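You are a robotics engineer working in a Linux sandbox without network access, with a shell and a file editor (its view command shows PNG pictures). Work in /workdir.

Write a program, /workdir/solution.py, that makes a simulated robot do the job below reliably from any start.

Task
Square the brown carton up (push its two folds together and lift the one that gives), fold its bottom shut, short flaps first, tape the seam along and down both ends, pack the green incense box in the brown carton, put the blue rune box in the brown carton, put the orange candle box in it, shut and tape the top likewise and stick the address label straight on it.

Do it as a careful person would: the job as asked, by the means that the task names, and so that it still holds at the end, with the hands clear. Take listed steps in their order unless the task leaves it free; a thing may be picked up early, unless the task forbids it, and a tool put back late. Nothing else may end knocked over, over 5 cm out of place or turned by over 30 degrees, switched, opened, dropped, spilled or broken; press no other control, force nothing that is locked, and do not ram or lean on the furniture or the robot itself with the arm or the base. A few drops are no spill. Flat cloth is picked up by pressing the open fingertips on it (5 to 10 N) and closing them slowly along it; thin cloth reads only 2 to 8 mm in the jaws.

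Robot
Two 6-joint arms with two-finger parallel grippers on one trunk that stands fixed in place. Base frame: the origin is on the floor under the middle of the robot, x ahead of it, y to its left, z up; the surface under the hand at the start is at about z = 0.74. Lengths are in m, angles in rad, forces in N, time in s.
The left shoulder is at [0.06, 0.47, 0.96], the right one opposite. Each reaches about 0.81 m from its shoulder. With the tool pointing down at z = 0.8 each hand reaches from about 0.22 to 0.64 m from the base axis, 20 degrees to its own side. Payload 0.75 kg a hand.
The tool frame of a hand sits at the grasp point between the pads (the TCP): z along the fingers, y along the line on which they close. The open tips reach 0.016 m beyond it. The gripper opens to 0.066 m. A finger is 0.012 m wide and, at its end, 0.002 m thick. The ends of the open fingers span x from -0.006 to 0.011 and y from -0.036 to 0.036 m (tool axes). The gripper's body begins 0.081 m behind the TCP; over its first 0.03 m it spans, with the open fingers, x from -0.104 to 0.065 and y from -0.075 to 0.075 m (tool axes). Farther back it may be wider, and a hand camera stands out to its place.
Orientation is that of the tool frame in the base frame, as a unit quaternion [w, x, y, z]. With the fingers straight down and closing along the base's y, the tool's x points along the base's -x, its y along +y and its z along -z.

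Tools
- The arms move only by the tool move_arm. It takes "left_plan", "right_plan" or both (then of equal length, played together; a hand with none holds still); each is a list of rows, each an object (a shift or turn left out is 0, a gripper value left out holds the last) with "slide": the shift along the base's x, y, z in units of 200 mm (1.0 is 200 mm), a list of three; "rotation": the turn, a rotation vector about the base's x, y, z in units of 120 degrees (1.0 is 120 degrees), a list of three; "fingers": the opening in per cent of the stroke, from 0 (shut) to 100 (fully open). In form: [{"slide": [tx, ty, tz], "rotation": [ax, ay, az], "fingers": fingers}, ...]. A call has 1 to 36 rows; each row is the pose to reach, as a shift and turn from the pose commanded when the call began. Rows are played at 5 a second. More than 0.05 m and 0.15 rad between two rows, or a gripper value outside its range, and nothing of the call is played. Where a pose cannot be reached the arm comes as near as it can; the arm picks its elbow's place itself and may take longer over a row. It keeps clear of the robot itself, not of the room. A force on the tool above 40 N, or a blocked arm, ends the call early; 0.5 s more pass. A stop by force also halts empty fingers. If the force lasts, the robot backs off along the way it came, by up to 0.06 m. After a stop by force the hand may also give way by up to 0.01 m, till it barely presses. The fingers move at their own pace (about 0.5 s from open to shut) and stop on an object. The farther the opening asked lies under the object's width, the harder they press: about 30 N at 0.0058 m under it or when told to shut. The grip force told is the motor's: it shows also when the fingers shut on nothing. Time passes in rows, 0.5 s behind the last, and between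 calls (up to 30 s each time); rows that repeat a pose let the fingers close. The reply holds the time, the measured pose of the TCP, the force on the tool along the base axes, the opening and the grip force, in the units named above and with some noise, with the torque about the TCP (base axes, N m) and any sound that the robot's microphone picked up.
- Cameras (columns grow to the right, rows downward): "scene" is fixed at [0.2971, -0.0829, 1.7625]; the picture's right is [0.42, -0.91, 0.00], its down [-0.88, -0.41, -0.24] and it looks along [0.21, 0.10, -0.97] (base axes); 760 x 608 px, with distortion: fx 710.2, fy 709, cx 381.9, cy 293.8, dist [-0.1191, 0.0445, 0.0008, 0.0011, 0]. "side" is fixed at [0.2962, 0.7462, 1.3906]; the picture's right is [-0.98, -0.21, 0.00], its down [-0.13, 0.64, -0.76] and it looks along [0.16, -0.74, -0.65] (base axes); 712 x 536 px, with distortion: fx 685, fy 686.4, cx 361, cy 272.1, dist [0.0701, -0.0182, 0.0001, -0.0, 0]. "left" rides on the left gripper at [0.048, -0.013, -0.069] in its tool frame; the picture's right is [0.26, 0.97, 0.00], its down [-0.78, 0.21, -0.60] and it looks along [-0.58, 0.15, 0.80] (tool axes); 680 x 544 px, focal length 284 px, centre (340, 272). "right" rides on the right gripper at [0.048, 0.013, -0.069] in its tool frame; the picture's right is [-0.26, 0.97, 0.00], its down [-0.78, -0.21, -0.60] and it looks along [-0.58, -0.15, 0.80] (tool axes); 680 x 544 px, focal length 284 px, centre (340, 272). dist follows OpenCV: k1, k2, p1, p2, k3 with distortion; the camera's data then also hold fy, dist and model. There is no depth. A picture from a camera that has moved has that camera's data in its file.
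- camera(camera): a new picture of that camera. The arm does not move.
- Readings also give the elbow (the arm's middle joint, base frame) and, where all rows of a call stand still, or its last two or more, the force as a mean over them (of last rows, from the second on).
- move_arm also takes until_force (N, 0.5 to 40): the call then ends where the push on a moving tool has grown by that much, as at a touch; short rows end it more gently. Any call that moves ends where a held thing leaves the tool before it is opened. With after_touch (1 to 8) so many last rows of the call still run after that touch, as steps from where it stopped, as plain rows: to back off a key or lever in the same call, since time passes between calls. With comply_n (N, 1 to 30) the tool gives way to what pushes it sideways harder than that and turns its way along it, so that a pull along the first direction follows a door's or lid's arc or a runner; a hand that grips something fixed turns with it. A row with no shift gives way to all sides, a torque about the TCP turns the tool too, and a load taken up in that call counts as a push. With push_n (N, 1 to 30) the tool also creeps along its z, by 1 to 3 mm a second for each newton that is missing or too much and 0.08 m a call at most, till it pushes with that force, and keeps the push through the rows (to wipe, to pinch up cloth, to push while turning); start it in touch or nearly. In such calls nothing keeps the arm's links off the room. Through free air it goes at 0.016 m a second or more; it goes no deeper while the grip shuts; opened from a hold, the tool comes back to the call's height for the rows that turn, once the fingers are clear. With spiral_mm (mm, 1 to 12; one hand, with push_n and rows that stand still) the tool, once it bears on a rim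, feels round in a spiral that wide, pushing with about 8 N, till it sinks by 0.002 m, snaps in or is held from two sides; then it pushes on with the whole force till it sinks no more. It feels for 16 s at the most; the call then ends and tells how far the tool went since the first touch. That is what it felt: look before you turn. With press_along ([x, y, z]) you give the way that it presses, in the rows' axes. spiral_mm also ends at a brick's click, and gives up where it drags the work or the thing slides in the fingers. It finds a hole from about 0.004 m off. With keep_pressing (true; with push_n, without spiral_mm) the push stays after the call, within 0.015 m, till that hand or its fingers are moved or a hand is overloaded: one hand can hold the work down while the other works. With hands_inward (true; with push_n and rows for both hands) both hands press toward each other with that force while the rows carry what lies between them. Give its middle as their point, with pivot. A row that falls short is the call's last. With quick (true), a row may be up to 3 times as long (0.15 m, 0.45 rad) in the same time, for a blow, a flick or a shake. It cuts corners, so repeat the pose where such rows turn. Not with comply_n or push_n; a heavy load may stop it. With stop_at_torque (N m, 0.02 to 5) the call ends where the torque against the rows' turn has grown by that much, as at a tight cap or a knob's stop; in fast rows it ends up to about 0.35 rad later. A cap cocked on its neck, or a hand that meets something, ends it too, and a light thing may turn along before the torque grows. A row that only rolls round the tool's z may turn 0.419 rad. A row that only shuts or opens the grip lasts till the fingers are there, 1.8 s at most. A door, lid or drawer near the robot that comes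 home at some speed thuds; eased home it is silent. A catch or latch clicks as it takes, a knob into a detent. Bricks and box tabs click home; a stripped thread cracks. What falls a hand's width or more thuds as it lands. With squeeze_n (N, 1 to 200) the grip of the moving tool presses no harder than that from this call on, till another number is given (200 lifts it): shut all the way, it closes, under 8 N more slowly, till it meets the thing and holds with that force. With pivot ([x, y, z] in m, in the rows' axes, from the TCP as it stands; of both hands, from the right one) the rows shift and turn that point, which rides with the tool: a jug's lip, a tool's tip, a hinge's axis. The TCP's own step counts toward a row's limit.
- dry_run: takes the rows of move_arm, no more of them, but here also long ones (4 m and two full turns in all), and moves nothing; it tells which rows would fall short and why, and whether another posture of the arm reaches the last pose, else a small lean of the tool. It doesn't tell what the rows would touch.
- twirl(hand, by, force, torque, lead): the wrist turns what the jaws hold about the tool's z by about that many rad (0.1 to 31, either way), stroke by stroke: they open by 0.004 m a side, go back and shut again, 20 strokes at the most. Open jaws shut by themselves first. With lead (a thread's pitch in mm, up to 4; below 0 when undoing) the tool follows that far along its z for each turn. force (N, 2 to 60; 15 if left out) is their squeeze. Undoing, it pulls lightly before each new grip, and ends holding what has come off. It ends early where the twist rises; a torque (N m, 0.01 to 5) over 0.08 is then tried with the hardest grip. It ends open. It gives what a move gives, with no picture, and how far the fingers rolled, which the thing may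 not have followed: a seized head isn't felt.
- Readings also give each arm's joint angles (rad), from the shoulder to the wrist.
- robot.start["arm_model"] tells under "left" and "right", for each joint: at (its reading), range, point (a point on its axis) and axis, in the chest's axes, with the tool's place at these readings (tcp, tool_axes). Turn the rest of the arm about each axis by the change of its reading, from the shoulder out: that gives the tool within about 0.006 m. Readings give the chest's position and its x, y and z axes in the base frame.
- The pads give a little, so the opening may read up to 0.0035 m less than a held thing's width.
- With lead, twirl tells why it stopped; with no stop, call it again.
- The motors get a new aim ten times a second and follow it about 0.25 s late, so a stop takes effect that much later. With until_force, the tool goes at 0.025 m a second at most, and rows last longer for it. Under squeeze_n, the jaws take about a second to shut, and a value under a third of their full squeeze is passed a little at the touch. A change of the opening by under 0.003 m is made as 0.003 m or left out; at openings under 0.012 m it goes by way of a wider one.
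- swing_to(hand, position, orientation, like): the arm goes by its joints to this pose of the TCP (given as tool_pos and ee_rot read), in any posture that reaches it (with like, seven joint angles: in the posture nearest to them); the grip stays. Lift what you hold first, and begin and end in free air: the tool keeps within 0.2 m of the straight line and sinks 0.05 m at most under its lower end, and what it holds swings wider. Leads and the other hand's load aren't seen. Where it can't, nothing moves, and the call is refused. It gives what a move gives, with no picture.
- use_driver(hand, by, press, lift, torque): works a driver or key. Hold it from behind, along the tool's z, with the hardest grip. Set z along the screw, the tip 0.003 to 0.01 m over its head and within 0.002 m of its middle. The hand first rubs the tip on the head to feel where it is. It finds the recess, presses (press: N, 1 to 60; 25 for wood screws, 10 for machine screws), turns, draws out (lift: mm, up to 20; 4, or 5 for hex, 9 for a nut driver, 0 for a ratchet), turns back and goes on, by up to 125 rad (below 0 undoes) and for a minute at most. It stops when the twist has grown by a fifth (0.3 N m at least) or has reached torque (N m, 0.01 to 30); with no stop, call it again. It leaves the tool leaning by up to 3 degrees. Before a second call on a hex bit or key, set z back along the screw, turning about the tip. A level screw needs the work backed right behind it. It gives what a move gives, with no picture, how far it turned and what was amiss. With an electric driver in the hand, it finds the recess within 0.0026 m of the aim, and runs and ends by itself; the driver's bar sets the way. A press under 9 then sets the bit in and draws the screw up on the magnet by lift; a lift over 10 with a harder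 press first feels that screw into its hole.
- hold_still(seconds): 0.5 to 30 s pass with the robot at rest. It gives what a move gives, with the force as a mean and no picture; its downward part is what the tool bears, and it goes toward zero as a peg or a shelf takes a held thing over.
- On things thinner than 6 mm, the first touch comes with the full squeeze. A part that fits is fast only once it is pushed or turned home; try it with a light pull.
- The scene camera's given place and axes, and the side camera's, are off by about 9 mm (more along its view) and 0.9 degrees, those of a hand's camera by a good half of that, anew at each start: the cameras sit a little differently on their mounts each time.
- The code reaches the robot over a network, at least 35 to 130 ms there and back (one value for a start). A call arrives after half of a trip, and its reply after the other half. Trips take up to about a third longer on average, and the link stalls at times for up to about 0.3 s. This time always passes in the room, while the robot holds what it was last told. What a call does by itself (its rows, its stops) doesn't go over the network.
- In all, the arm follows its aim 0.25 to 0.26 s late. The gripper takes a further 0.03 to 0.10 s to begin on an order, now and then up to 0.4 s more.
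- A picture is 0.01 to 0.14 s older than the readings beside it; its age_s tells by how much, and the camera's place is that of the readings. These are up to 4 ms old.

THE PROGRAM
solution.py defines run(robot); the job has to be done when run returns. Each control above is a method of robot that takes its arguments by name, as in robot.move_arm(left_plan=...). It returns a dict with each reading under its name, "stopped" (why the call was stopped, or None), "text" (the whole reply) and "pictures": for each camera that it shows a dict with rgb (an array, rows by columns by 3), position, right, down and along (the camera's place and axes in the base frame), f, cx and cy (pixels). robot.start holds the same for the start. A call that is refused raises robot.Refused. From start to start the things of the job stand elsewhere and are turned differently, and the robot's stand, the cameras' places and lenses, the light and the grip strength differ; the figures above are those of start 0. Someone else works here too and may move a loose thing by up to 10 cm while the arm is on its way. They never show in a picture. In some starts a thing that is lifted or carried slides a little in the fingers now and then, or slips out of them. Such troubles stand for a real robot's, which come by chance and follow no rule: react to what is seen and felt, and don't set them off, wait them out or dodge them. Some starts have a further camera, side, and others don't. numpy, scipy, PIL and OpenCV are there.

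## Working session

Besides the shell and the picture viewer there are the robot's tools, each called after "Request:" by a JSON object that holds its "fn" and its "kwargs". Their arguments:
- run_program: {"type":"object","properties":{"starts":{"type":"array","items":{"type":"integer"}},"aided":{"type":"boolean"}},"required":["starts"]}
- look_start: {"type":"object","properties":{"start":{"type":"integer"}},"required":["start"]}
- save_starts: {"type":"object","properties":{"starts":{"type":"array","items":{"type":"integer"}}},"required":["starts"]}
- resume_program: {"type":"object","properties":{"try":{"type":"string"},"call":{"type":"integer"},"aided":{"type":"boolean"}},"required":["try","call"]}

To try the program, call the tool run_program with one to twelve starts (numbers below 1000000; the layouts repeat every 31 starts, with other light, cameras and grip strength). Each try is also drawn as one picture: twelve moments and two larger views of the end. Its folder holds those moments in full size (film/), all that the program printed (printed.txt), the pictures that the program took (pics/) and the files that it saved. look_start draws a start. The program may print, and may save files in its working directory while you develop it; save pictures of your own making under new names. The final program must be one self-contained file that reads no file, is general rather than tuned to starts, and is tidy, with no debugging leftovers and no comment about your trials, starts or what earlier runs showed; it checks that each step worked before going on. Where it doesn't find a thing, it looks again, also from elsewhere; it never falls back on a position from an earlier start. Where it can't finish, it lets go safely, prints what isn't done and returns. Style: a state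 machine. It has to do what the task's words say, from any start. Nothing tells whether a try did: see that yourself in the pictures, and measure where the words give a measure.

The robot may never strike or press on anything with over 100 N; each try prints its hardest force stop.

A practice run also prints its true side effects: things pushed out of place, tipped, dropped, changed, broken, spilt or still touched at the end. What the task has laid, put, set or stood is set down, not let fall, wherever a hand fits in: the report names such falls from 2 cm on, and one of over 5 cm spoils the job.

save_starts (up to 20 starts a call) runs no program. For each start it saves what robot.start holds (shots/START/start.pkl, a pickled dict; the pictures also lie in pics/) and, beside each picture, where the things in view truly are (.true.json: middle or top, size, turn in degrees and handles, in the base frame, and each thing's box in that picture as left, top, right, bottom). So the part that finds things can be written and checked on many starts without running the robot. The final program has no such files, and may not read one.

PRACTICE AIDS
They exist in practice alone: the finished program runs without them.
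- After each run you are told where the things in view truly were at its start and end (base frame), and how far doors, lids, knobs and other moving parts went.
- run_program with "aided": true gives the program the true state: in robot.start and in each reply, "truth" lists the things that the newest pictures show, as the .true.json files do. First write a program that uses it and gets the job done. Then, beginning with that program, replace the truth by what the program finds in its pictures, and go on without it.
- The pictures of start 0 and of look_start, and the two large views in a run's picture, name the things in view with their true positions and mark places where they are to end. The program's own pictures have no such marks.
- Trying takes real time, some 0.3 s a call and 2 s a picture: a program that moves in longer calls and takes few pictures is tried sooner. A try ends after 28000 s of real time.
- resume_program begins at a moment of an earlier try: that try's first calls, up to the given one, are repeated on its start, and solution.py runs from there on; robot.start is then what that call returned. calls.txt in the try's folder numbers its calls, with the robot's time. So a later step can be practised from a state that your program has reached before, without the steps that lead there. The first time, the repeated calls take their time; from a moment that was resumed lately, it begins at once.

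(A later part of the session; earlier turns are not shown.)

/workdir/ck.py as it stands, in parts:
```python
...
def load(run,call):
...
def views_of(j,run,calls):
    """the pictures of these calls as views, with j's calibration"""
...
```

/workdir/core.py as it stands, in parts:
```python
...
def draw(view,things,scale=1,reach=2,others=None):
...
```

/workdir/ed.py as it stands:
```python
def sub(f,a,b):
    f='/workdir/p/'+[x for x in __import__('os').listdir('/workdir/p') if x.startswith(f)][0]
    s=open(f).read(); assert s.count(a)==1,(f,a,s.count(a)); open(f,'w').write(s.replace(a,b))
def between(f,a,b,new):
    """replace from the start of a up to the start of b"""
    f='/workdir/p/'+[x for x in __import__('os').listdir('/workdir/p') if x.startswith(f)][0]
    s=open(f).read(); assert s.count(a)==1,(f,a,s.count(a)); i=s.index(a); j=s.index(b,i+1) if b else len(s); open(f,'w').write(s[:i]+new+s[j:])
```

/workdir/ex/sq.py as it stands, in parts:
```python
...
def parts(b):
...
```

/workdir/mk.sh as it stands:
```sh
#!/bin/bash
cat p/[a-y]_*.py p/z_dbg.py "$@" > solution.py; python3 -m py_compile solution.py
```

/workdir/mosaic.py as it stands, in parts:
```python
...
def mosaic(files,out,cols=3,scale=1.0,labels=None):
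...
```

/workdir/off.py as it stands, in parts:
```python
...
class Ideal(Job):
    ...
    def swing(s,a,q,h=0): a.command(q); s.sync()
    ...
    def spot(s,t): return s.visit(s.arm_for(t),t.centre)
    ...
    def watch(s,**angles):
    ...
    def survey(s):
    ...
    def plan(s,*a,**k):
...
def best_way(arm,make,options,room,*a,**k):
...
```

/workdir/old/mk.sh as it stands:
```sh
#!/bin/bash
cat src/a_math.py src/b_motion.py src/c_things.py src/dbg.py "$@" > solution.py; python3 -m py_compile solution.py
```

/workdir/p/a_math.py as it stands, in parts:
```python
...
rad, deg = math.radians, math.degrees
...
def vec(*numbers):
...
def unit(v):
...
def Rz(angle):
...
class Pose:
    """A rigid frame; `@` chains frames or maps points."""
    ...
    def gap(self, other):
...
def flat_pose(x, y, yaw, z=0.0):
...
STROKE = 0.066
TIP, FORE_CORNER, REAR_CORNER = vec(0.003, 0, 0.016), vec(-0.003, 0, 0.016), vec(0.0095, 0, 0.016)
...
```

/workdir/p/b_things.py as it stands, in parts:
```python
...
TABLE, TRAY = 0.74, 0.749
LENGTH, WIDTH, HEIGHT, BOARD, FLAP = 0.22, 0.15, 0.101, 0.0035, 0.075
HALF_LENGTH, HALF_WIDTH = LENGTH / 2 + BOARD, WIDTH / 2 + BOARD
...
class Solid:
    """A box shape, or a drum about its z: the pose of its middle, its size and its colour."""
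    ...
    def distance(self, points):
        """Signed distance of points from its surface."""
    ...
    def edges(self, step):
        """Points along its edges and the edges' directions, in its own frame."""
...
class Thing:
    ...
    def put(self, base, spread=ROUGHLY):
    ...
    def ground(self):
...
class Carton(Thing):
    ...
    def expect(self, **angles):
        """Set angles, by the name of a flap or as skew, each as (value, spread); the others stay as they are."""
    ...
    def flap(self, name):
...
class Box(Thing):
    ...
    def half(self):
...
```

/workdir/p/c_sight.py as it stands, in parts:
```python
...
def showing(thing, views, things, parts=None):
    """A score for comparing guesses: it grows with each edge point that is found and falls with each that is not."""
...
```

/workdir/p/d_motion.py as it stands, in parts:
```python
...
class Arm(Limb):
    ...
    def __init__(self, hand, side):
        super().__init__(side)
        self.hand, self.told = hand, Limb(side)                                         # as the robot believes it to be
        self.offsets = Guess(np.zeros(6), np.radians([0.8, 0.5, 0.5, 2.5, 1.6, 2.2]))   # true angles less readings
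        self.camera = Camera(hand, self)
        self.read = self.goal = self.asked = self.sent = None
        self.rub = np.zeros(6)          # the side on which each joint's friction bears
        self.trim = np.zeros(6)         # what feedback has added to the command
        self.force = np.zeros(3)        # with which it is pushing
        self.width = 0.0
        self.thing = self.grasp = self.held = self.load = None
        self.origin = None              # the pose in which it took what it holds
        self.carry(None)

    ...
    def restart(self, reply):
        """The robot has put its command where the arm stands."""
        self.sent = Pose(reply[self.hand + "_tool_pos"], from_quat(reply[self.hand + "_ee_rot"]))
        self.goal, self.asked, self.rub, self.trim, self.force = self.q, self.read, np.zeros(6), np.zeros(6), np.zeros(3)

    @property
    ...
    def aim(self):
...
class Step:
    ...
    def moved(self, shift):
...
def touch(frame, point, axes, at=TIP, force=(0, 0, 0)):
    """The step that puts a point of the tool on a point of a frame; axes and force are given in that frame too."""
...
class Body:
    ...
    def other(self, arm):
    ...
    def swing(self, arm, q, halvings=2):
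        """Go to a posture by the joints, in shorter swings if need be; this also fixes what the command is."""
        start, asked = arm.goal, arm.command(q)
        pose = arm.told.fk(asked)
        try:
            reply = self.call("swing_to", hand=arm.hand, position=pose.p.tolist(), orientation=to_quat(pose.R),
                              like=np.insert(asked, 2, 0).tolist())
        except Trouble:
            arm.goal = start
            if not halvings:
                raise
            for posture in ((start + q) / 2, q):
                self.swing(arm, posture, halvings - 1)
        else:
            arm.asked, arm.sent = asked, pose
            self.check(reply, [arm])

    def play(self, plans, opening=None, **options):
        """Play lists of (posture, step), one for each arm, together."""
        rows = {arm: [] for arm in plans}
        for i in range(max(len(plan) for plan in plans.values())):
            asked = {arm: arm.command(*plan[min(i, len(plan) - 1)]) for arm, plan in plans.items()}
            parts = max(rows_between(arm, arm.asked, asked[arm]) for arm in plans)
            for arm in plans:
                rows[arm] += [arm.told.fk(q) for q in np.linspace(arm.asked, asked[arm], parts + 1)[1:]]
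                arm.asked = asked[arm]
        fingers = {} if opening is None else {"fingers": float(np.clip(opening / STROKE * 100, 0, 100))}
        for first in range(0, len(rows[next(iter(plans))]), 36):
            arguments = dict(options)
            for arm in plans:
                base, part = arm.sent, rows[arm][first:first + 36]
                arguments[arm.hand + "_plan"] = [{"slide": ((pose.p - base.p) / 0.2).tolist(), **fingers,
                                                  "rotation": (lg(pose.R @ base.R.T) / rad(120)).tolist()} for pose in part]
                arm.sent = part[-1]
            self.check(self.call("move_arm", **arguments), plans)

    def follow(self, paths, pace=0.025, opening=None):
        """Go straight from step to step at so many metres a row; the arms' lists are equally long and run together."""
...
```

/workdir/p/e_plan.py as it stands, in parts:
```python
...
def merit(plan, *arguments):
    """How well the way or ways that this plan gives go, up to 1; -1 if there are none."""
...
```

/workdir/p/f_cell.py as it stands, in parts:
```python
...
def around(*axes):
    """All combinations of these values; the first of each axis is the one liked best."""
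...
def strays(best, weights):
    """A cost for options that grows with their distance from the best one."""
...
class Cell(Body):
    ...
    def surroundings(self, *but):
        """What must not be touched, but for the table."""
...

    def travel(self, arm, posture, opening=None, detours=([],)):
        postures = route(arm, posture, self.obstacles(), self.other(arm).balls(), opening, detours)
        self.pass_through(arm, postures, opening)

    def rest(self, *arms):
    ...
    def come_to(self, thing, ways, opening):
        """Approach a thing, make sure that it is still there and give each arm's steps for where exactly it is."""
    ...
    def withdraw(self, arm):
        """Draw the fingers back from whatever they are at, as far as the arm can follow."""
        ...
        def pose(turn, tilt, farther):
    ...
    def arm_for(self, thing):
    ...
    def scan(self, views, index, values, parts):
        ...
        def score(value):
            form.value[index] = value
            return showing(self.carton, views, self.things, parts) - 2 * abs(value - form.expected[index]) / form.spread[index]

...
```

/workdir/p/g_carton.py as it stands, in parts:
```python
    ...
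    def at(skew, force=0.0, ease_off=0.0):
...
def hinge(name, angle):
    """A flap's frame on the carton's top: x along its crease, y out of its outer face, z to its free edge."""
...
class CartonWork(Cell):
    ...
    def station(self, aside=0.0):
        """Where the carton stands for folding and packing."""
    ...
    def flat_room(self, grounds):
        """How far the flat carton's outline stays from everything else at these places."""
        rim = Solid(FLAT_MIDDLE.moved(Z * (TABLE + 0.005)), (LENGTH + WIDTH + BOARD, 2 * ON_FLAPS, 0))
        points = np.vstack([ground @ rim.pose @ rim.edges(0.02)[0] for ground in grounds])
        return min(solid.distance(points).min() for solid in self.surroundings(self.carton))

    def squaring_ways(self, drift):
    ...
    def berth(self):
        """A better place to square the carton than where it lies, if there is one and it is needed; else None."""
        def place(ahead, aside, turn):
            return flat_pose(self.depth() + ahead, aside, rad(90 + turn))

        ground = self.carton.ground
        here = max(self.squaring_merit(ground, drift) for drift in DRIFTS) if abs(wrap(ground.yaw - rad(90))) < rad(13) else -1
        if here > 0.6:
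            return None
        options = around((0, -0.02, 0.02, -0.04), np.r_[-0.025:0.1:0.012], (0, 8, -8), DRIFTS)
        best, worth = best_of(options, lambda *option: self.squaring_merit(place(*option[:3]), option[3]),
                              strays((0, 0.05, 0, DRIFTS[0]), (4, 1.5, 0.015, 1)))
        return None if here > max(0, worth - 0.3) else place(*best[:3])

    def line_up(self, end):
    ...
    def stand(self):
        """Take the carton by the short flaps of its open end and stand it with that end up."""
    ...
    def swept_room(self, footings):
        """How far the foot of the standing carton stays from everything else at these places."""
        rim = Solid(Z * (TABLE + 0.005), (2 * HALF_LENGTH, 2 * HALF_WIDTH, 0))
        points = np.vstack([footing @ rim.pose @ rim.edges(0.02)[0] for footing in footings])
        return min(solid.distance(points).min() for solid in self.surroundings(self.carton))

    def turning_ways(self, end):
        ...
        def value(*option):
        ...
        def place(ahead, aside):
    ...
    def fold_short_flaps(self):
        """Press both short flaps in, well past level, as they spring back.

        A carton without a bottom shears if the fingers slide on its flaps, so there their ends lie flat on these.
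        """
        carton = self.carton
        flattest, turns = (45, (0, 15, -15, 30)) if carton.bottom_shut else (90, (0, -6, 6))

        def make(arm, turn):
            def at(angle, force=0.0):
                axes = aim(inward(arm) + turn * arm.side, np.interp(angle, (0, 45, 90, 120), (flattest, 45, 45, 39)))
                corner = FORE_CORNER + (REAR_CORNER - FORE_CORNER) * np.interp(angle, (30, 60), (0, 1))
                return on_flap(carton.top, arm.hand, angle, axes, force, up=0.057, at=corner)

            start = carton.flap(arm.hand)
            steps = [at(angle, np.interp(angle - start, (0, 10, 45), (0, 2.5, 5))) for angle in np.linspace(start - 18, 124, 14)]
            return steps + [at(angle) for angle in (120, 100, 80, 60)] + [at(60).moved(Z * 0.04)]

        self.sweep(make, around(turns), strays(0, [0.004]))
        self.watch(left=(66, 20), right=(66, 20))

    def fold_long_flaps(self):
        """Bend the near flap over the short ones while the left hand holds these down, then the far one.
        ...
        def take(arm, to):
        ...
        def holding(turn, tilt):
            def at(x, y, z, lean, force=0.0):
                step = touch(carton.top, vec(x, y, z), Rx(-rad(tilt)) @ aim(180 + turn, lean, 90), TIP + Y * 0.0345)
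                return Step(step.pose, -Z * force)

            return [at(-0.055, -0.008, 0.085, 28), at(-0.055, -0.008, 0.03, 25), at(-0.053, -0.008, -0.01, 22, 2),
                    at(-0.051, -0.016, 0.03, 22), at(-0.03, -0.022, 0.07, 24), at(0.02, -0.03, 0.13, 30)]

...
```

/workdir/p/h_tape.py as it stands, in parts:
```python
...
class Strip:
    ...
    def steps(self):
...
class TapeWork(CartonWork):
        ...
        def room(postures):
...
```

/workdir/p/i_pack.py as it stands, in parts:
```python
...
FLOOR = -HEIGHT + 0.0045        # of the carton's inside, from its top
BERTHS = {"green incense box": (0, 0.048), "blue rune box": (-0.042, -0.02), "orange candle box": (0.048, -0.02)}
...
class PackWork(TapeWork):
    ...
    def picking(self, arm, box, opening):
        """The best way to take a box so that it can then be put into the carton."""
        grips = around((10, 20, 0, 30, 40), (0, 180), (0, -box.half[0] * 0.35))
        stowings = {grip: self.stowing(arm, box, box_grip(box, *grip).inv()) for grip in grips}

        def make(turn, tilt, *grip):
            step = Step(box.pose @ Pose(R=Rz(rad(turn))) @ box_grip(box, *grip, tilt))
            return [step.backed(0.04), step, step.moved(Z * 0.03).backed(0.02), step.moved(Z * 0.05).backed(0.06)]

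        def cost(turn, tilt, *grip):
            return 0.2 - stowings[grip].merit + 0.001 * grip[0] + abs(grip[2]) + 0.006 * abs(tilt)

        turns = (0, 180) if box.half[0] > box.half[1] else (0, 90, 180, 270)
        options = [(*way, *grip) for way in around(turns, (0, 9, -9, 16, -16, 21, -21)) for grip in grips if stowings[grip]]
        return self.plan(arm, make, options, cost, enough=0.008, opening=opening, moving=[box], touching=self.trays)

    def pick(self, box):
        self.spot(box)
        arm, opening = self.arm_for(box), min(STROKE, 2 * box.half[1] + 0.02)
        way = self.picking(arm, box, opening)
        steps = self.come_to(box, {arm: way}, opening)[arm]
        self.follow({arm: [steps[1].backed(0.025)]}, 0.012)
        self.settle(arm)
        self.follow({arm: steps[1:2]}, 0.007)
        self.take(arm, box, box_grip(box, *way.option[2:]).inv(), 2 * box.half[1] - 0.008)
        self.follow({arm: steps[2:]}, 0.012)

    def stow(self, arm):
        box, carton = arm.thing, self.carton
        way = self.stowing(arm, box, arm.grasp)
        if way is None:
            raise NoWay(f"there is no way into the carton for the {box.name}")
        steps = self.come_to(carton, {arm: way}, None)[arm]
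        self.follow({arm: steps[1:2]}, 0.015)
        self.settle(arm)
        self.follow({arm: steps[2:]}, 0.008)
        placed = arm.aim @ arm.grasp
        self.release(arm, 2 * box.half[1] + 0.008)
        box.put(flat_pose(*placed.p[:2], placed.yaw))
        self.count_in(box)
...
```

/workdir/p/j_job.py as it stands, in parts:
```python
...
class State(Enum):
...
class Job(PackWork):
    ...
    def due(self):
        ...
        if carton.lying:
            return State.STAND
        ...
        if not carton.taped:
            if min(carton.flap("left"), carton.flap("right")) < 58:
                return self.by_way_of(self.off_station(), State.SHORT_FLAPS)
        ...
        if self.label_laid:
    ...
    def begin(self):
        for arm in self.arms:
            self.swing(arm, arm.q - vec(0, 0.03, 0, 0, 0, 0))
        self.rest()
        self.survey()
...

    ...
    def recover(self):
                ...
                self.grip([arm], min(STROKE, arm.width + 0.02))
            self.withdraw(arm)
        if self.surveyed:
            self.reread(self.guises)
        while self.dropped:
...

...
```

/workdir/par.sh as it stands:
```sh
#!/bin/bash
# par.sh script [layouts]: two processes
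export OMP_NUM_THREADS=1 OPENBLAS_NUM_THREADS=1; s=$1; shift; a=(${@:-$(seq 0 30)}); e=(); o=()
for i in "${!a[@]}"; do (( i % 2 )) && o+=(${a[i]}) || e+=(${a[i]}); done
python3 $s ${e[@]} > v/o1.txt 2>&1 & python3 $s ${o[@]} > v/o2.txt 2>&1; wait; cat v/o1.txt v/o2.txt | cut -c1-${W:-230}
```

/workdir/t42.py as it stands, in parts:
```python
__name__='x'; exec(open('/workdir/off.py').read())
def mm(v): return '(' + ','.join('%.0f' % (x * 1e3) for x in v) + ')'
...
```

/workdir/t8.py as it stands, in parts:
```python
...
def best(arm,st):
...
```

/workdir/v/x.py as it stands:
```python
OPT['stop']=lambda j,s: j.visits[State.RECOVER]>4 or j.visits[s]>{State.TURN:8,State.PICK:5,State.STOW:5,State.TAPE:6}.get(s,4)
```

```bash
cd /workdir; export OMP_NUM_THREADS=1 OPENBLAS_NUM_THREADS=1; cat > t44.py <<'EOF'
exec(open('/workdir/ck.py').read())
run='085_start67'
start,rec=pickle.load(open(f'runs/{run}/rec.pkl','rb'))
for c0,c1 in ((512,524),(535,549)):
    j=load(run,c0); b=j.boxes[1]; print('belief',b.pose.p,deg(b.pose.yaw),b.half*2)
    w=j.picking(j.right,b,0.066); print(w.option,w.ease,w.room, 'tool z',w.steps[1].pose.R[:,2],'y',w.steps[1].pose.R[:,1],'tip',w.steps[1].pose@TIP)
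    for i in range(c0,c1):
        n,cam,r=rec[i]; t={t['name']:t for t in r.get('truth',[])}.get('blue rune box')
        if 'right_tool_pos' in r: j.right.take(r)
        print(i+1,n,cam,j.right.pose@TIP,'w%.1f'%(j.right.width*1e3),r.get('right_wrist_force'),t and (t['centre'],t['yaw'],t.get('tilt')))
cams=[i+1 for i in range(512,549) if rec[i][0]=='camera' and rec[i][1]=='right']; j=load(run,512)
V=views_of(j,run,cams); print(cams,[v.file[-14:] for v in V]); mosaic('v/a.png',3,0.75,[v.file for v in V]) if 0 else os.system('python3 mosaic.py v/a.png 3 0.7 '+' '.join(v.file for v in V))
EOF
python3 t44.py
```

```text
belief [ 0.7214 -0.3871  0.765 ] 105.65683967918051 [0.085 0.052 0.032]
(180, 21, 10, 180, np.float64(-0.014875)) 0.055360479960567144 0.3240793489131062 tool z [ 0.3867 -0.072  -0.9194] y [-0.8989 -0.252  -0.3584] tip [ 0.7174 -0.3728  0.764 ]
513 camera scene [ 0.3511 -0.2099  1.0052] w65.7 None ([0.721, -0.392, 0.765], 105.0, 0)
514 move_arm None [ 0.6381 -0.3915  0.9099] w65.7 [-12.1, -2.1, -1.5] ([0.721, -0.392, 0.765], 105.0, 0)
515 camera right [ 0.6381 -0.3915  0.9099] w65.7 None ([0.721, -0.392, 0.765], 105.0, 0)
516 move_arm None [ 0.7044 -0.3696  0.8014] w65.7 [-16.1, -3.2, 1.3] ([0.721, -0.392, 0.765], 105.0, 0)
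517 camera right [ 0.7044 -0.3696  0.8014] w65.7 None ([0.721, -0.392, 0.765], 105.0, 0)
518 move_arm None [ 0.7077 -0.3719  0.7881] w65.7 [-17.9, -2.3, 1.6] ([0.721, -0.392, 0.765], 105.0, 0)
519 move_arm None [ 0.7077 -0.3716  0.7871] w65.7 [18.3, 4.6, -3.5] ([0.721, -0.392, 0.765], 105.0, 0)
520 move_arm None [ 0.7077 -0.3734  0.7867] w65.7 [18.6, 3.5, -4.1] ([0.721, -0.392, 0.765], 105.0, 0)
521 move_arm None [ 0.7072 -0.3733  0.7865] w65.7 [16.2, 3.6, -3.5] ([0.721, -0.392, 0.765], 105.0, 0)
522 move_arm None [ 0.7156 -0.3728  0.7641] w65.5 [-18.4, -4.2, 3.1] ([0.721, -0.392, 0.765], 105.0, 0)
523 move_arm None [ 0.7165 -0.3724  0.7643] w57.3 [-10.7, -1.8, 3.4] ([0.721, -0.393, 0.765], 106.0, 0)
524 move_arm None [ 0.7074 -0.3721  0.8069] w0.0 [-6.2, -0.7, 0.2] ([0.721, -0.391, 0.765], 103.0, 0)
belief [ 0.7208 -0.3855  0.765 ] 103.57278034930941 [0.085 0.052 0.032]
(180, 21, 10, 180, np.float64(-0.014875)) 0.04374160486078016 0.6230205806680449 tool z [ 0.3838 -0.086  -0.9194] y [-0.9075 -0.2191 -0.3584] tip [ 0.7173 -0.3711  0.764 ]
536 camera scene [ 0.1866 -0.2235  1.0133] w65.5 None ([0.721, -0.391, 0.765], 103.0, 0)
537 move_arm None [ 0.6443 -0.3913  0.928 ] w65.5 [-13.1, -2.2, -1.3] ([0.721, -0.391, 0.765], 103.0, 0)
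538 camera right [ 0.6443 -0.3913  0.928 ] w65.5 None ([0.721, -0.391, 0.765], 103.0, 0)
539 move_arm None [ 0.711  -0.3663  0.8192] w65.5 [-9.9, -2.1, 0.3] ([0.721, -0.391, 0.765], 103.0, 0)
540 move_arm None [ 0.7096 -0.3671  0.8136] w65.5 [20.8, 5.4, -2.6] ([0.721, -0.391, 0.765], 103.0, 0)
541 move_arm None [ 0.7121 -0.3678  0.8285] w65.5 [5.3, 0.0, -4.6] ([0.721, -0.391, 0.765], 103.0, 0)
542 move_arm None [ 0.712  -0.368   0.8319] w65.5 [3.1, -0.3, -4.4] ([0.721, -0.391, 0.765], 103.0, 0)
543 camera right [ 0.712  -0.368   0.8319] w65.5 None ([0.721, -0.391, 0.765], 103.0, 0)
544 move_arm None [ 0.7215 -0.3653  0.8251] w65.5 [-19.0, -3.7, 0.2] ([0.721, -0.391, 0.765], 103.0, 0)
545 move_arm None [ 0.721  -0.3688  0.8257] w65.5 [-1.0, -0.5, -2.5] ([0.721, -0.391, 0.765], 103.0, 0)
546 move_arm None [ 0.7207 -0.369   0.8258] w65.5 [4.9, 0.6, -2.3] ([0.721, -0.391, 0.765], 103.0, 0)
547 move_arm None [ 0.7212 -0.3679  0.8264] w65.5 [1.2, -1.4, -3.4] ([0.721, -0.391, 0.765], 103.0, 0)
548 move_arm None [ 0.7344 -0.3677  0.809 ] w65.5 [-6.9, -0.7, 1.5] ([0.721, -0.391, 0.765], 103.0, 0)
549 move_arm None [ 0.7337 -0.3679  0.807 ] w0.0 [-4.1, -0.7, 1.5] ([0.721, -0.391, 0.765], 103.0, 0)
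[515, 517, 531, 538, 543] ['/552_right.png', '/554_right.png', '/568_right.png', '/575_right.png', '/580_right.png']
```

View /workdir/v/a.png

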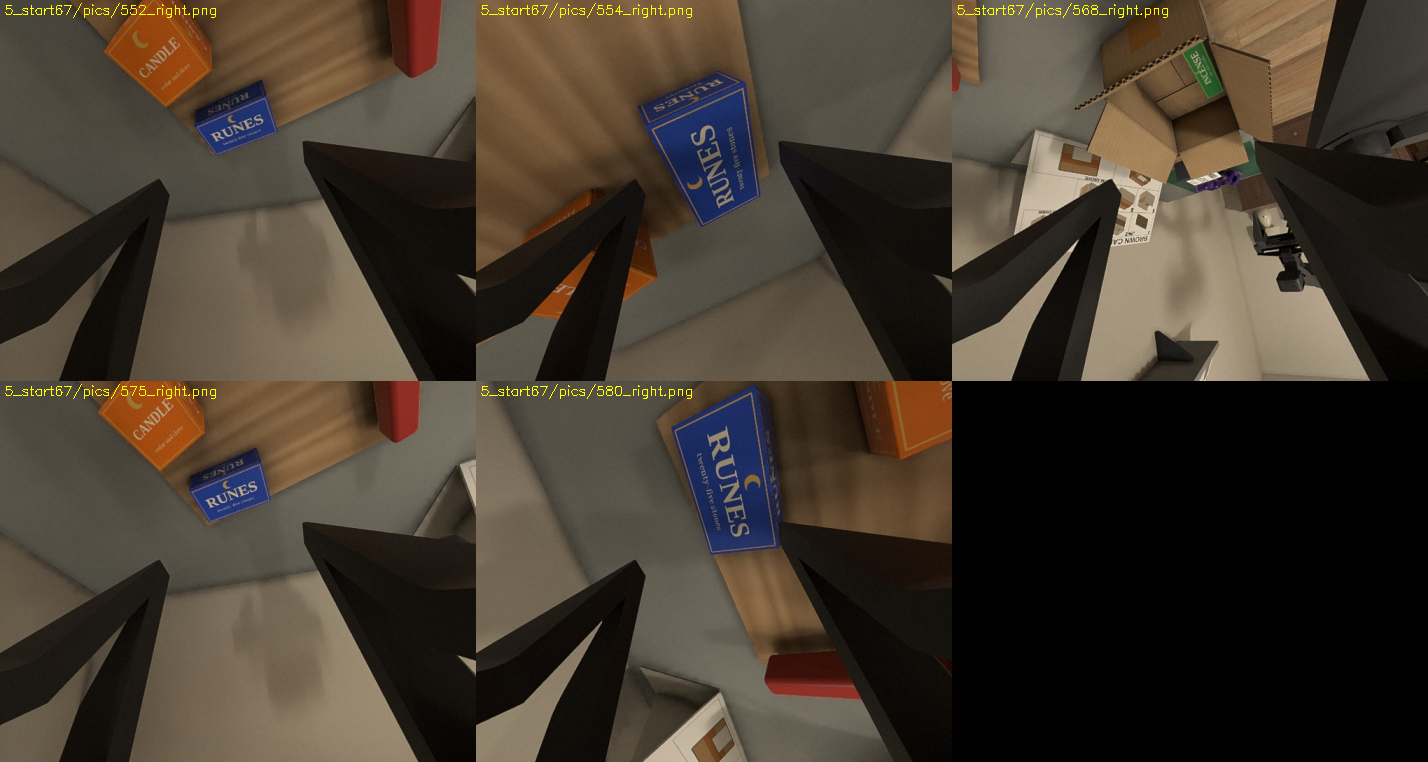

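```bash
cd /workdir; export OMP_NUM_THREADS=1 OPENBLAS_NUM_THREADS=1; cat > t44.py <<'EOF'
exec(open('/workdir/ck.py').read())
run='085_start67'
start,rec=pickle.load(open(f'runs/{run}/rec.pkl','rb'))
for i in [515,521,522]+list(range(538,549)):
    n,cam,r=rec[i]
    if 'right_tool_pos' in r: print(i+1,np.delete(r['right_joint angles'],2),r['right_tool_pos'],[k for k in r if 'reach' in k])
j=load(run,549); a=j.right; print('goal',a.goal,'asked',a.asked,'trim',a.trim,'off',a.offsets.value, a.aim@TIP)
EOF
python3 t44.py
```

```text
516 [ 0.216  1.009  0.794 -0.255  0.988  1.559] [0.7012, -0.3716, 0.8179] []
522 [ 0.208  1.133  0.672 -0.248  0.988  1.552] [0.7124, -0.3747, 0.7805] []
523 [ 0.206  1.134  0.67  -0.244  0.986  1.55 ] [0.7132, -0.3743, 0.7806] []
539 [ 0.234  1.091  0.569 -0.253  1.171 -1.546] [0.7072, -0.3633, 0.8353] []
540 [ 0.234  1.058  0.654 -0.265  1.101 -1.543] [0.7056, -0.3637, 0.8296] []
541 [ 0.236  1.033  0.661 -0.276  1.1   -1.517] [0.7079, -0.3643, 0.8444] []
542 [ 0.236  1.03   0.658 -0.276  1.107 -1.51 ] [0.7078, -0.3645, 0.8478] []
544 [ 0.236  1.077  0.592 -0.274  1.101 -1.515] [0.7169, -0.3618, 0.8408] []
545 [ 0.23   1.077  0.588 -0.269  1.11  -1.524] [0.7164, -0.3653, 0.8414] []
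546 [ 0.229  1.077  0.588 -0.269  1.112 -1.524] [0.7162, -0.3655, 0.8415] []
547 [ 0.234  1.077  0.588 -0.279  1.11  -1.508] [0.7167, -0.3643, 0.8422] []
548 [ 0.229  1.218  0.368 -0.267  1.176 -1.536] [0.7295, -0.3643, 0.8246] []
549 [ 0.227  1.22   0.365 -0.262  1.18  -1.538] [0.7289, -0.3646, 0.8226] []
goal [ 0.2108  1.1729  0.5934 -0.1961  1.0138 -1.4882] asked [ 0.224   1.1002  0.6375 -0.3003  0.9759 -1.4819] trim [ 0.0034 -0.06    0.06   -0.0367 -0.06    0.0573] off [-0.0147 -0.0001 -0.0015  0.0712 -0.0213  0.0436] [ 0.7191 -0.3702  0.764 ]
```

```bash
cd /workdir; export OMP_NUM_THREADS=1 OPENBLAS_NUM_THREADS=1; cat > t45.py <<'EOF'
__name__='x'; exec(open('/workdir/off.py').read())
def mm(v): return '(' + ','.join('%.0f' % (x * 1e3) for x in v) + ')'
for n in map(int,sys.argv[1:]):
    j=Ideal(n); j.ws=[]; j.survey(); c=j.carton; c.bottom_shut=True; c.stand(); c.put(j.station()); c.expect(skew=(90,0),**{f:(-40,0) for f in c.FLAPS}); out=[]
    for b in j.boxes:
        a=j.arm_for(b)
        try: w=j.picking(a,b,min(STROKE,2*b.half[1]+0.02)); out.append(f"{b.name[0]}{mm(b.pose.p[:2])} t{w.option[1]} l{w.option[2]} e{w.ease:.2f} r{w.room:.1f}")
        except Trouble: out.append(b.name[0]+' NONE')
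        j.things.remove(b); c.contents[b]=flat_pose(*BERTHS[b.name],0,FLOOR+b.half[2])
    print(n,' | '.join(out),flush=True)
EOF
timeout 550 ./par.sh t45.py | sort -n
```

```text
0 g(509,244) t0 l10 e0.24 r2.6 | b(422,-314) t0 l0 e0.54 r2.7 | o(521,-332) t0 l20 e0.36 r5.0
1 g(516,255) t0 l20 e0.31 r2.2 | b(658,-465) t-9 l0 e0.22 r1.4 | o(563,-499) t0 l20 e0.52 r5.0
2 g(387,382) t0 l30 e0.48 r2.4 | b(434,-542) t0 l0 e0.53 r2.7 | o(438,-441) t0 l20 e0.73 r5.0
3 g(411,354) t0 l30 e0.59 r2.3 | b(507,-586) t0 l0 e0.59 r2.5 | o(464,-494) t0 l30 e0.54 r5.0
4 g(368,268) t0 l30 e0.32 r2.9 | b(351,-465) t0 l0 e0.35 r2.7 | o(443,-423) t0 l20 e0.56 r5.0
5 g(415,385) t0 l30 e0.55 r2.4 | b(721,-392) t21 l10 e0.10 r0.3 | o(633,-441) t0 l20 e0.30 r5.0
6 g(488,293) t0 l30 e0.30 r1.3 | b(417,-432) t0 l0 e0.48 r2.7 | o(508,-388) t0 l20 e0.62 r5.0
7 g(600,308) t0 l30 e0.21 r2.5 | b(663,-436) t-9 l0 e0.19 r1.4 | o(575,-485) t0 l20 e0.51 r5.0
8 g(365,335) t0 l30 e0.42 r2.4 | b(437,-350) t0 l0 e0.55 r2.8 | o(537,-333) t0 l20 e0.43 r5.0
9 g(534,221) t0 l10 e0.21 r2.6 | b(595,-504) t0 l0 e0.34 r2.6 | o(494,-509) t0 l20 e0.65 r5.0
10 g(378,273) t0 l30 e0.22 r2.9 | b(340,-569) t0 l0 e0.37 r2.8 | o(323,-469) t0 l20 e0.47 r4.8
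11 g(415,285) t0 l30 e0.45 r2.9 | b(485,-582) t0 l0 e0.61 r2.8 | o(458,-484) t0 l20 e0.59 r4.6
12 g(430,415) t0 l10 e0.19 r2.6 | b(604,-456) t0 l0 e0.31 r2.5 | o(507,-482) t0 l20 e0.64 r5.0
13 g(408,453) t0 l10 e0.19 r2.6 | b(663,-450) t-9 l0 e0.19 r1.4 | o(572,-493) t0 l20 e0.51 r5.0
14 g(359,326) t0 l30 e0.41 r2.5 | b(568,-501) t0 l0 e0.43 r2.6 | o(467,-493) t0 l20 e0.68 r5.0
15 g(540,415) t0 l20 e0.20 r2.6 | b(520,-302) t0 l0 e0.48 r2.7 | o(556,-397) t0 l20 e0.49 r5.0
16 g(340,310) t0 l30 e0.20 r2.9 | b(558,-458) t0 l0 e0.47 r2.7 | o(456,-460) t0 l20 e0.71 r5.0
17 g(358,227) t0 l30 e0.20 r2.8 | b(353,-384) t0 l0 e0.38 r2.7 | o(450,-356) t0 l20 e0.69 r5.0
18 g(354,320) t0 l30 e0.43 r2.5 | b(390,-326) t0 l0 e0.48 r2.7 | o(487,-297) t0 l20 e0.54 r3.4
19 g(657,283) t9 l20 e0.01 r0.9 | b(435,-330) t0 l0 e0.56 r2.7 | o(534,-312) t0 l20 e0.41 r4.0
20 g(351,301) t0 l30 e0.33 r1.1 | b(526,-352) t0 l0 e0.51 r2.6 | o(572,-442) t0 l20 e0.50 r5.0
21 g(598,285) t0 l30 e0.26 r2.4 | b(380,-369) t0 l0 e0.43 r2.7 | o(479,-350) t0 l20 e0.61 r5.0
22 g(368,354) t0 l30 e0.58 r2.4 | b(503,-303) t0 l0 e0.53 r2.7 | o(512,-404) t0 l20 e0.56 r5.0
23 g(412,271) t0 l30 e0.47 r2.9 | b(568,-399) t0 l0 e0.41 r2.6 | o(605,-493) t0 l20 e0.39 r5.0
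24 g(584,325) t0 l30 e0.30 r2.4 | b(450,-325) t0 l0 e0.59 r2.8 | o(551,-314) t0 l20 e0.35 r4.9
25 g(365,285) t0 l30 e0.37 r2.9 | b(455,-359) t0 l0 e0.58 r2.8 | o(554,-382) t0 l20 e0.35 r5.0
26 g(449,366) t0 l30 e0.49 r2.4 | b(653,-505) t-9 l0 e0.24 r1.5 | o(553,-488) t0 l20 e0.44 r5.0
27 g(441,250) t0 l10 e0.35 r2.5 | b(425,-522) t0 l0 e0.50 r2.8 | o(437,-421) t0 l20 e0.71 r4.4
28 g(309,330) t0 l30 e0.32 r2.5 | b(309,-597) t0 l0 e0.34 r2.7 | o(294,-497) t0 l20 e0.35 r4.4
29 g(365,335) t0 l30 e0.42 r2.4 | b(394,-486) t0 l0 e0.44 r2.8 | o(404,-385) t0 l20 e0.64 r5.0
30 g(416,453) t0 l10 e0.16 r2.6 | b(686,-469) t16 l0 e0.21 r0.8 | o(593,-508) t0 l20 e0.44 r3.0
```

```bash
cd /workdir; export OMP_NUM_THREADS=1 OPENBLAS_NUM_THREADS=1; cat > e1.py <<'EOF'
from ed import *
sub('i', 'around(turns, (0, 9, -9, 16, -16, 21, -21))', 'around(turns, (0, 9, -9))')
sub('i', '''        return self.plan(arm, make, options, cost, enough=0.008, opening=opening, moving=[box], touching=self.trays)

''', '''        return self.plan(arm, make, options, cost, enough=0.008, opening=opening, moving=[box], touching=self.trays)

    def draw_near(self, arm, box):
        """Drag a box under a fingertip towards the shoulder, wherever there is room."""
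        outwards = deg(math.atan2(*(box.centre - arm.shoulder)[1::-1]))

        def shift(turn, distance):
            return Rz(rad(outwards + turn)) @ -X * distance

        def make(turn, distance, lean):
            way = shift(turn, distance)
            return [touch(Pose(box.centre + Z * box.half[2]), way * share + Z * height, aim(outwards, lean), REAR_CORNER,
                          (unit(way) * 1.5 - Z * 4.5) * push)
                    for share, height, push in ((0, 0.035, 0), (0, 0, 0), (0, 0, 1), (1, 0, 1), (1, 0, 0), (1, 0.035, 0))]

        def free(turn, distance, _):
            places = [box.pose.moved(shift(turn, distance) * share) for share in (0.35, 0.7, 1)]
            return self.room_at(box.parts[0], places, box, *self.trays) > 0.006

        options = list(filter(lambda option: free(*option), around(range(-75, 76, 15), (0.07, 0.05, 0.035), (45, 55, 35, 25))))
        way = self.plan(arm, make, options, strays((0, 0.07, 45), (0.002, 3, 0.002)), touching=[box])
        self.follow({arm: self.come_to(box, {arm: way}, 0)[arm][1:]}, 0.008)
        box.put(box.ground.moved(shift(*way.option[:2])))

''')
between('i', '    def pick(self, box):', '        steps = self.come_to(box, {arm: way}, opening)[arm]', '''    def pick(self, box):
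        """Take a box. One that is awkward to take is only drawn nearer this time."""
        self.spot(box)
        arm, opening = self.arm_for(box), min(STROKE, 2 * box.half[1] + 0.02)
        if merit(self.picking, arm, box, opening) < 0.25 and self.draw_near(arm, box):
            return
        way = self.picking(arm, box, opening)
''')
sub('i', '''        way = self.plan(arm, make, options, strays((0, 0.07, 45), (0.002, 3, 0.002)), touching=[box])
        self.follow({arm: self.come_to(box, {arm: way}, 0)[arm][1:]}, 0.008)
        box.put(box.ground.moved(shift(*way.option[:2])))
''', '''        way = best_way(arm, make, options, self.room(arm, touching=[box]), strays((0, 0.07, 45), (0.002, 3, 0.002)))
        if way:
            self.follow({arm: self.come_to(box, {arm: way}, 0)[arm][1:]}, 0.008)
            box.put(box.ground.moved(shift(*way.option[:2])))
        return way
''')
sub('i', '"""Drag a box under a fingertip towards the shoulder, wherever there is room."""', '"""Drag a box under a fingertip towards the shoulder, if there is a way."""')
sub('i', '''        def free(turn, distance, _):
            places = [box.pose.moved(shift(turn, distance) * share) for share in (0.35, 0.7, 1)]
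            return self.room_at(box.parts[0], places, box, *self.trays) > 0.006

        options = list(filter(lambda option: free(*option), around(range(-75, 76, 15), (0.07, 0.05, 0.035), (45, 55, 35, 25))))
''', '''        def free(*way):
            places = [box.pose.moved(shift(*way) * share) for share in (0.35, 0.7, 1)]
            return self.room_for(box.parts[0], places, box, *self.trays) > 0.006

        options = [(*way, lean) for way in around(range(-75, 76, 15), (0.07, 0.05, 0.035)) if free(*way)
                   for lean in (45, 55, 35, 25)]
''')
sub('f', '''    def travel(self, arm,''', '''    def room_for(self, solid, places, *but):
        """How far the edges of a solid, taken to each of these places, stay from the surroundings."""
        points = np.vstack([place @ solid.pose @ solid.edges(0.02)[0] for place in places])
        return min(other.distance(points).min() for other in self.surroundings(*but))

    def travel(self, arm,''')
sub('g', '''        points = np.vstack([ground @ rim.pose @ rim.edges(0.02)[0] for ground in grounds])
        return min(solid.distance(points).min() for solid in self.surroundings(self.carton))
''', '''        return self.room_for(rim, grounds, self.carton)
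''')
sub('g', '''        rim = Solid(Z * (TABLE + 0.005), (2 * HALF_LENGTH, 2 * HALF_WIDTH, 0))
        points = np.vstack([footing @ rim.pose @ rim.edges(0.02)[0] for footing in footings])
        return min(solid.distance(points).min() for solid in self.surroundings(self.carton))
''', '''        return self.room_for(Solid(Z * (TABLE + 0.005), (2 * HALF_LENGTH, 2 * HALF_WIDTH, 0)), footings, self.carton)
''')
# berth: no second line-up for a few millimetres
sub('g', '''        return None if here > max(0, worth - 0.3) else place(*best[:3])
''', '''        shift, turn = ground.gap(place(*best[:3]))
        return None if here > (0 if shift < 0.015 and turn < rad(3) else max(0, worth - 0.3)) else place(*best[:3])
''')
# holding the short flaps: begin over the right one's face
sub('g', '''            return [at(-0.055, -0.008, 0.085, 28), at(-0.055, -0.008, 0.03, 25), at(-0.053, -0.008, -0.01, 22, 2),''',
'''            inside = min(-0.055, (hinge("right", carton.flap("right")) @ Z * (FLAP - 0.009))[0]) 
            return [at(inside, -0.008, 0.085, 28), at(inside, -0.008, 0.03, 25), at(-0.053, -0.008, -0.01, 22, 2),''')
sub('g', '''(hinge("right", carton.flap("right")) @ Z * (FLAP - 0.009))[0]) ''', '''(hinge("right", carton.flap("right")) @ (Z * (FLAP - 0.009)))[0])''')
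sub('j', 'carton.flap("right")) < 58:', 'carton.flap("right")) < max(44, 56 - 6 * self.visits[State.SHORT_FLAPS]):')
sub('j', '''            self.withdraw(arm)
        if self.surveyed:''', '''            self.withdraw(arm)
            self.resume(arm)
        if self.surveyed:''')
sub('j', '''            self.swing(arm, arm.q - vec(0, 0.03, 0, 0, 0, 0))
''', '''            self.resume(arm)
''')
sub('d', '''    def play(self, plans,''', '''    def resume(self, arm):
        """At the start and after a stop, the command is only roughly known; a small swing upwards fixes it."""
        if arm.adrift:
            self.swing(arm, arm.goal - vec(0, 0.03, 0, 0, 0, 0))

    def play(self, plans,''')
sub('d', '            arm.asked, arm.sent = asked, pose\n', '            arm.asked, arm.sent, arm.adrift = asked, pose, False\n')
sub('d', '''        self.goal, self.asked, self.rub, self.trim, self.force = self.q, self.read, np.zeros(6), np.zeros(6), np.zeros(3)
''', '''        self.goal, self.asked, self.adrift = self.q, self.read, True
        self.rub, self.trim, self.force = np.zeros(6), np.zeros(6), np.zeros(3)
''')
sub('d', '''        self.rub = np.zeros(6)          # the side''', '''        self.adrift = True              # whether the robot's command may differ from the one sent
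        self.rub = np.zeros(6)          # the side''')
EOF
python3 e1.py; cat > t45.py <<'EOF'
__name__='x'; exec(open('/workdir/off.py').read())
def mm(v): return '(' + ','.join('%.0f' % (x * 1e3) for x in v) + ')'
for n in map(int,sys.argv[1:]):
    j=Ideal(n); j.ws=[]; j.survey(); j.rest(); c=j.carton; c.bottom_shut=True; c.stand(); c.put(j.station()); c.expect(skew=(90,0),**{f:(-40,0) for f in c.FLAPS}); out=[]
    for b in j.boxes:
        a=j.arm_for(b); m=merit(j.picking,a,b,min(STROKE,2*b.half[1]+0.02)); out.append(f'{m:.2f}')
        if m<0.25: w=j.draw_near(a,b); out.append(str(w and w.option)+'%.2f'%merit(j.picking,a,b,min(STROKE,2*b.half[1]+0.02)))
        j.things.remove(b); c.contents[b]=flat_pose(*BERTHS[b.name],0,FLOOR+b.half[2])
    for r in (46,):
        for shut in (False,True):
            c.bottom_shut=shut; c.stand(); c.put(j.station()); c.expect(left=(62,0),right=(r,0),near=(-40*shut,0),far=(-40*shut,0)); j.ws=[]
            try: j.fold_long_flaps(); out.append(str(j.ws[0][2:]))
            except Trouble as e: out.append(str(e))
    print(n,' '.join(out),flush=True)
EOF
timeout 550 ./par.sh t45.py 1 3 5 7 12 13 19 26 30 28| sort -n
```

```text
1 0.76 0.91 0.94 (0.26, 2667) (0.36, 2667)
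3 0.77 0.93 0.91 (0.22, 2667) (0.26, 2667)
5 0.82 -1.00 (-45, 0.07, 35)0.73 0.94 (0.26, 2667) (0.36, 2667)
7 0.82 0.91 0.94 (0.26, 2667) (0.36, 2667)
12 0.74 0.96 0.94 (0.26, 2667) (0.36, 2667)
13 0.70 0.91 0.94 (0.26, 2667) (0.36, 2667)
19 0.07 (60, 0.07, 25)0.62 0.96 0.93 (0.24, 2667) (0.31, 2667)
26 0.82 0.91 0.94 (0.26, 2667) (0.36, 2667)
28 0.82 0.96 0.94 (0.26, 2667) (0.36, 2667)
30 0.74 0.48 0.94 (0.26, 2667) (0.36, 2667)
```

```bash
cd /workdir; export OMP_NUM_THREADS=1 OPENBLAS_NUM_THREADS=1; grep -l "85 58 17" runs/08*/log.txt; cat > t46.py <<'EOF'
exec(open('/workdir/ck.py').read())
run=sys.argv[1]; c1=int(sys.argv[2]); j=load(run,c1)
start,rec=pickle.load(open(f'runs/{run}/rec.pkl','rb')); cams=[i+1 for i in range(c1-8,c1) if rec[i][0]=='camera'][-3:]
V=views_of(j,run,cams); c=j.carton; print(c.form.value); ims=[cv2.resize(draw(v,[c],1,2,j.things),(680,544)) for v in V]
for a in range(6,80,6):
    c.form.value[2]=a; print(a,[round(showing(c,[v],j.things,[5])) for v in V],end='; ')
cv2.imwrite('v/a.png',np.hstack(ims))
EOF
python3 t46.py $(grep -l "85 58 17" runs/08*/log.txt | cut -d/ -f2) 140
```

```text
runs/082_start77/log.txt
[84.766  57.6489 16.8267 -1.4111 -0.2714]
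6 [-4, 12, -1]; 12 [-4, 17, 15]; 18 [-3, 22, 17]; 24 [-2, 20, 7]; 30 [-5, 17, 8]; 36 [2, 15, 6]; 42 [3, 15, 9]; 48 [4, 15, 16]; 54 [-8, 15, 11]; 60 [-11, 11, -1]; 66 [-7, 5, -3]; 72 [-6, 3, -3]; 78 [-7, 2, -4]; 
```

View /workdir/v/a.png

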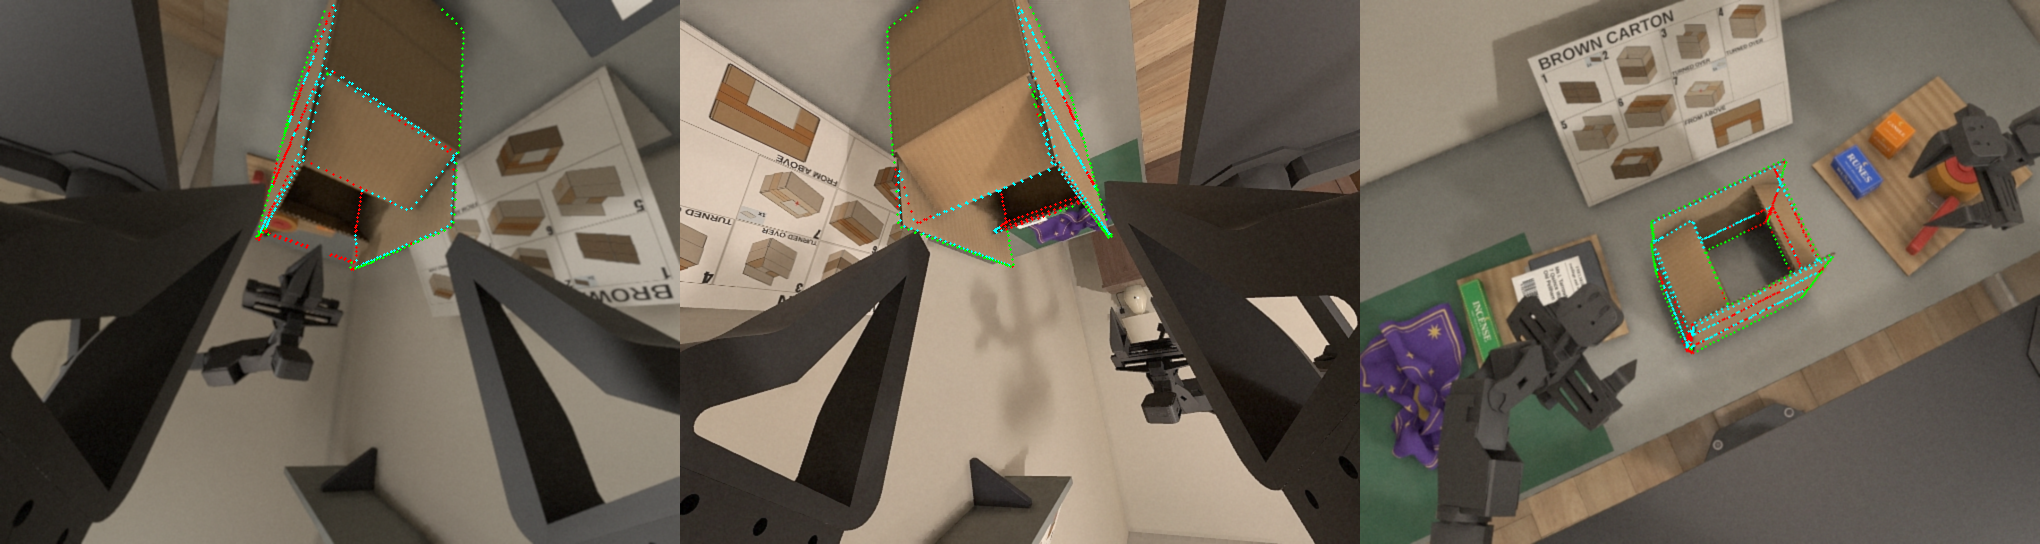

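```bash
cd /workdir; export OMP_NUM_THREADS=1 OPENBLAS_NUM_THREADS=1; cat > e1.py <<'EOF'
from ed import *
sub('f', "- 2 * abs(value - form.expected[index])", "- 4 * abs(value - form.expected[index])")
sub('g', "self.watch(left=(66, 20), right=(66, 20))", "self.watch(skew=(carton.skew, 0 if carton.bottom_shut else 2), left=(61, 20), right=(61, 20))")
EOF
python3 e1.py; sed -i 's/State.PICK:5/State.PICK:6/' v/x.py; ./mk.sh v/tt.py v/x.py; python3 off.py 6 | tail -1; cp -r p old/p_091
```

```text
6 DONE 34 54s set()
```

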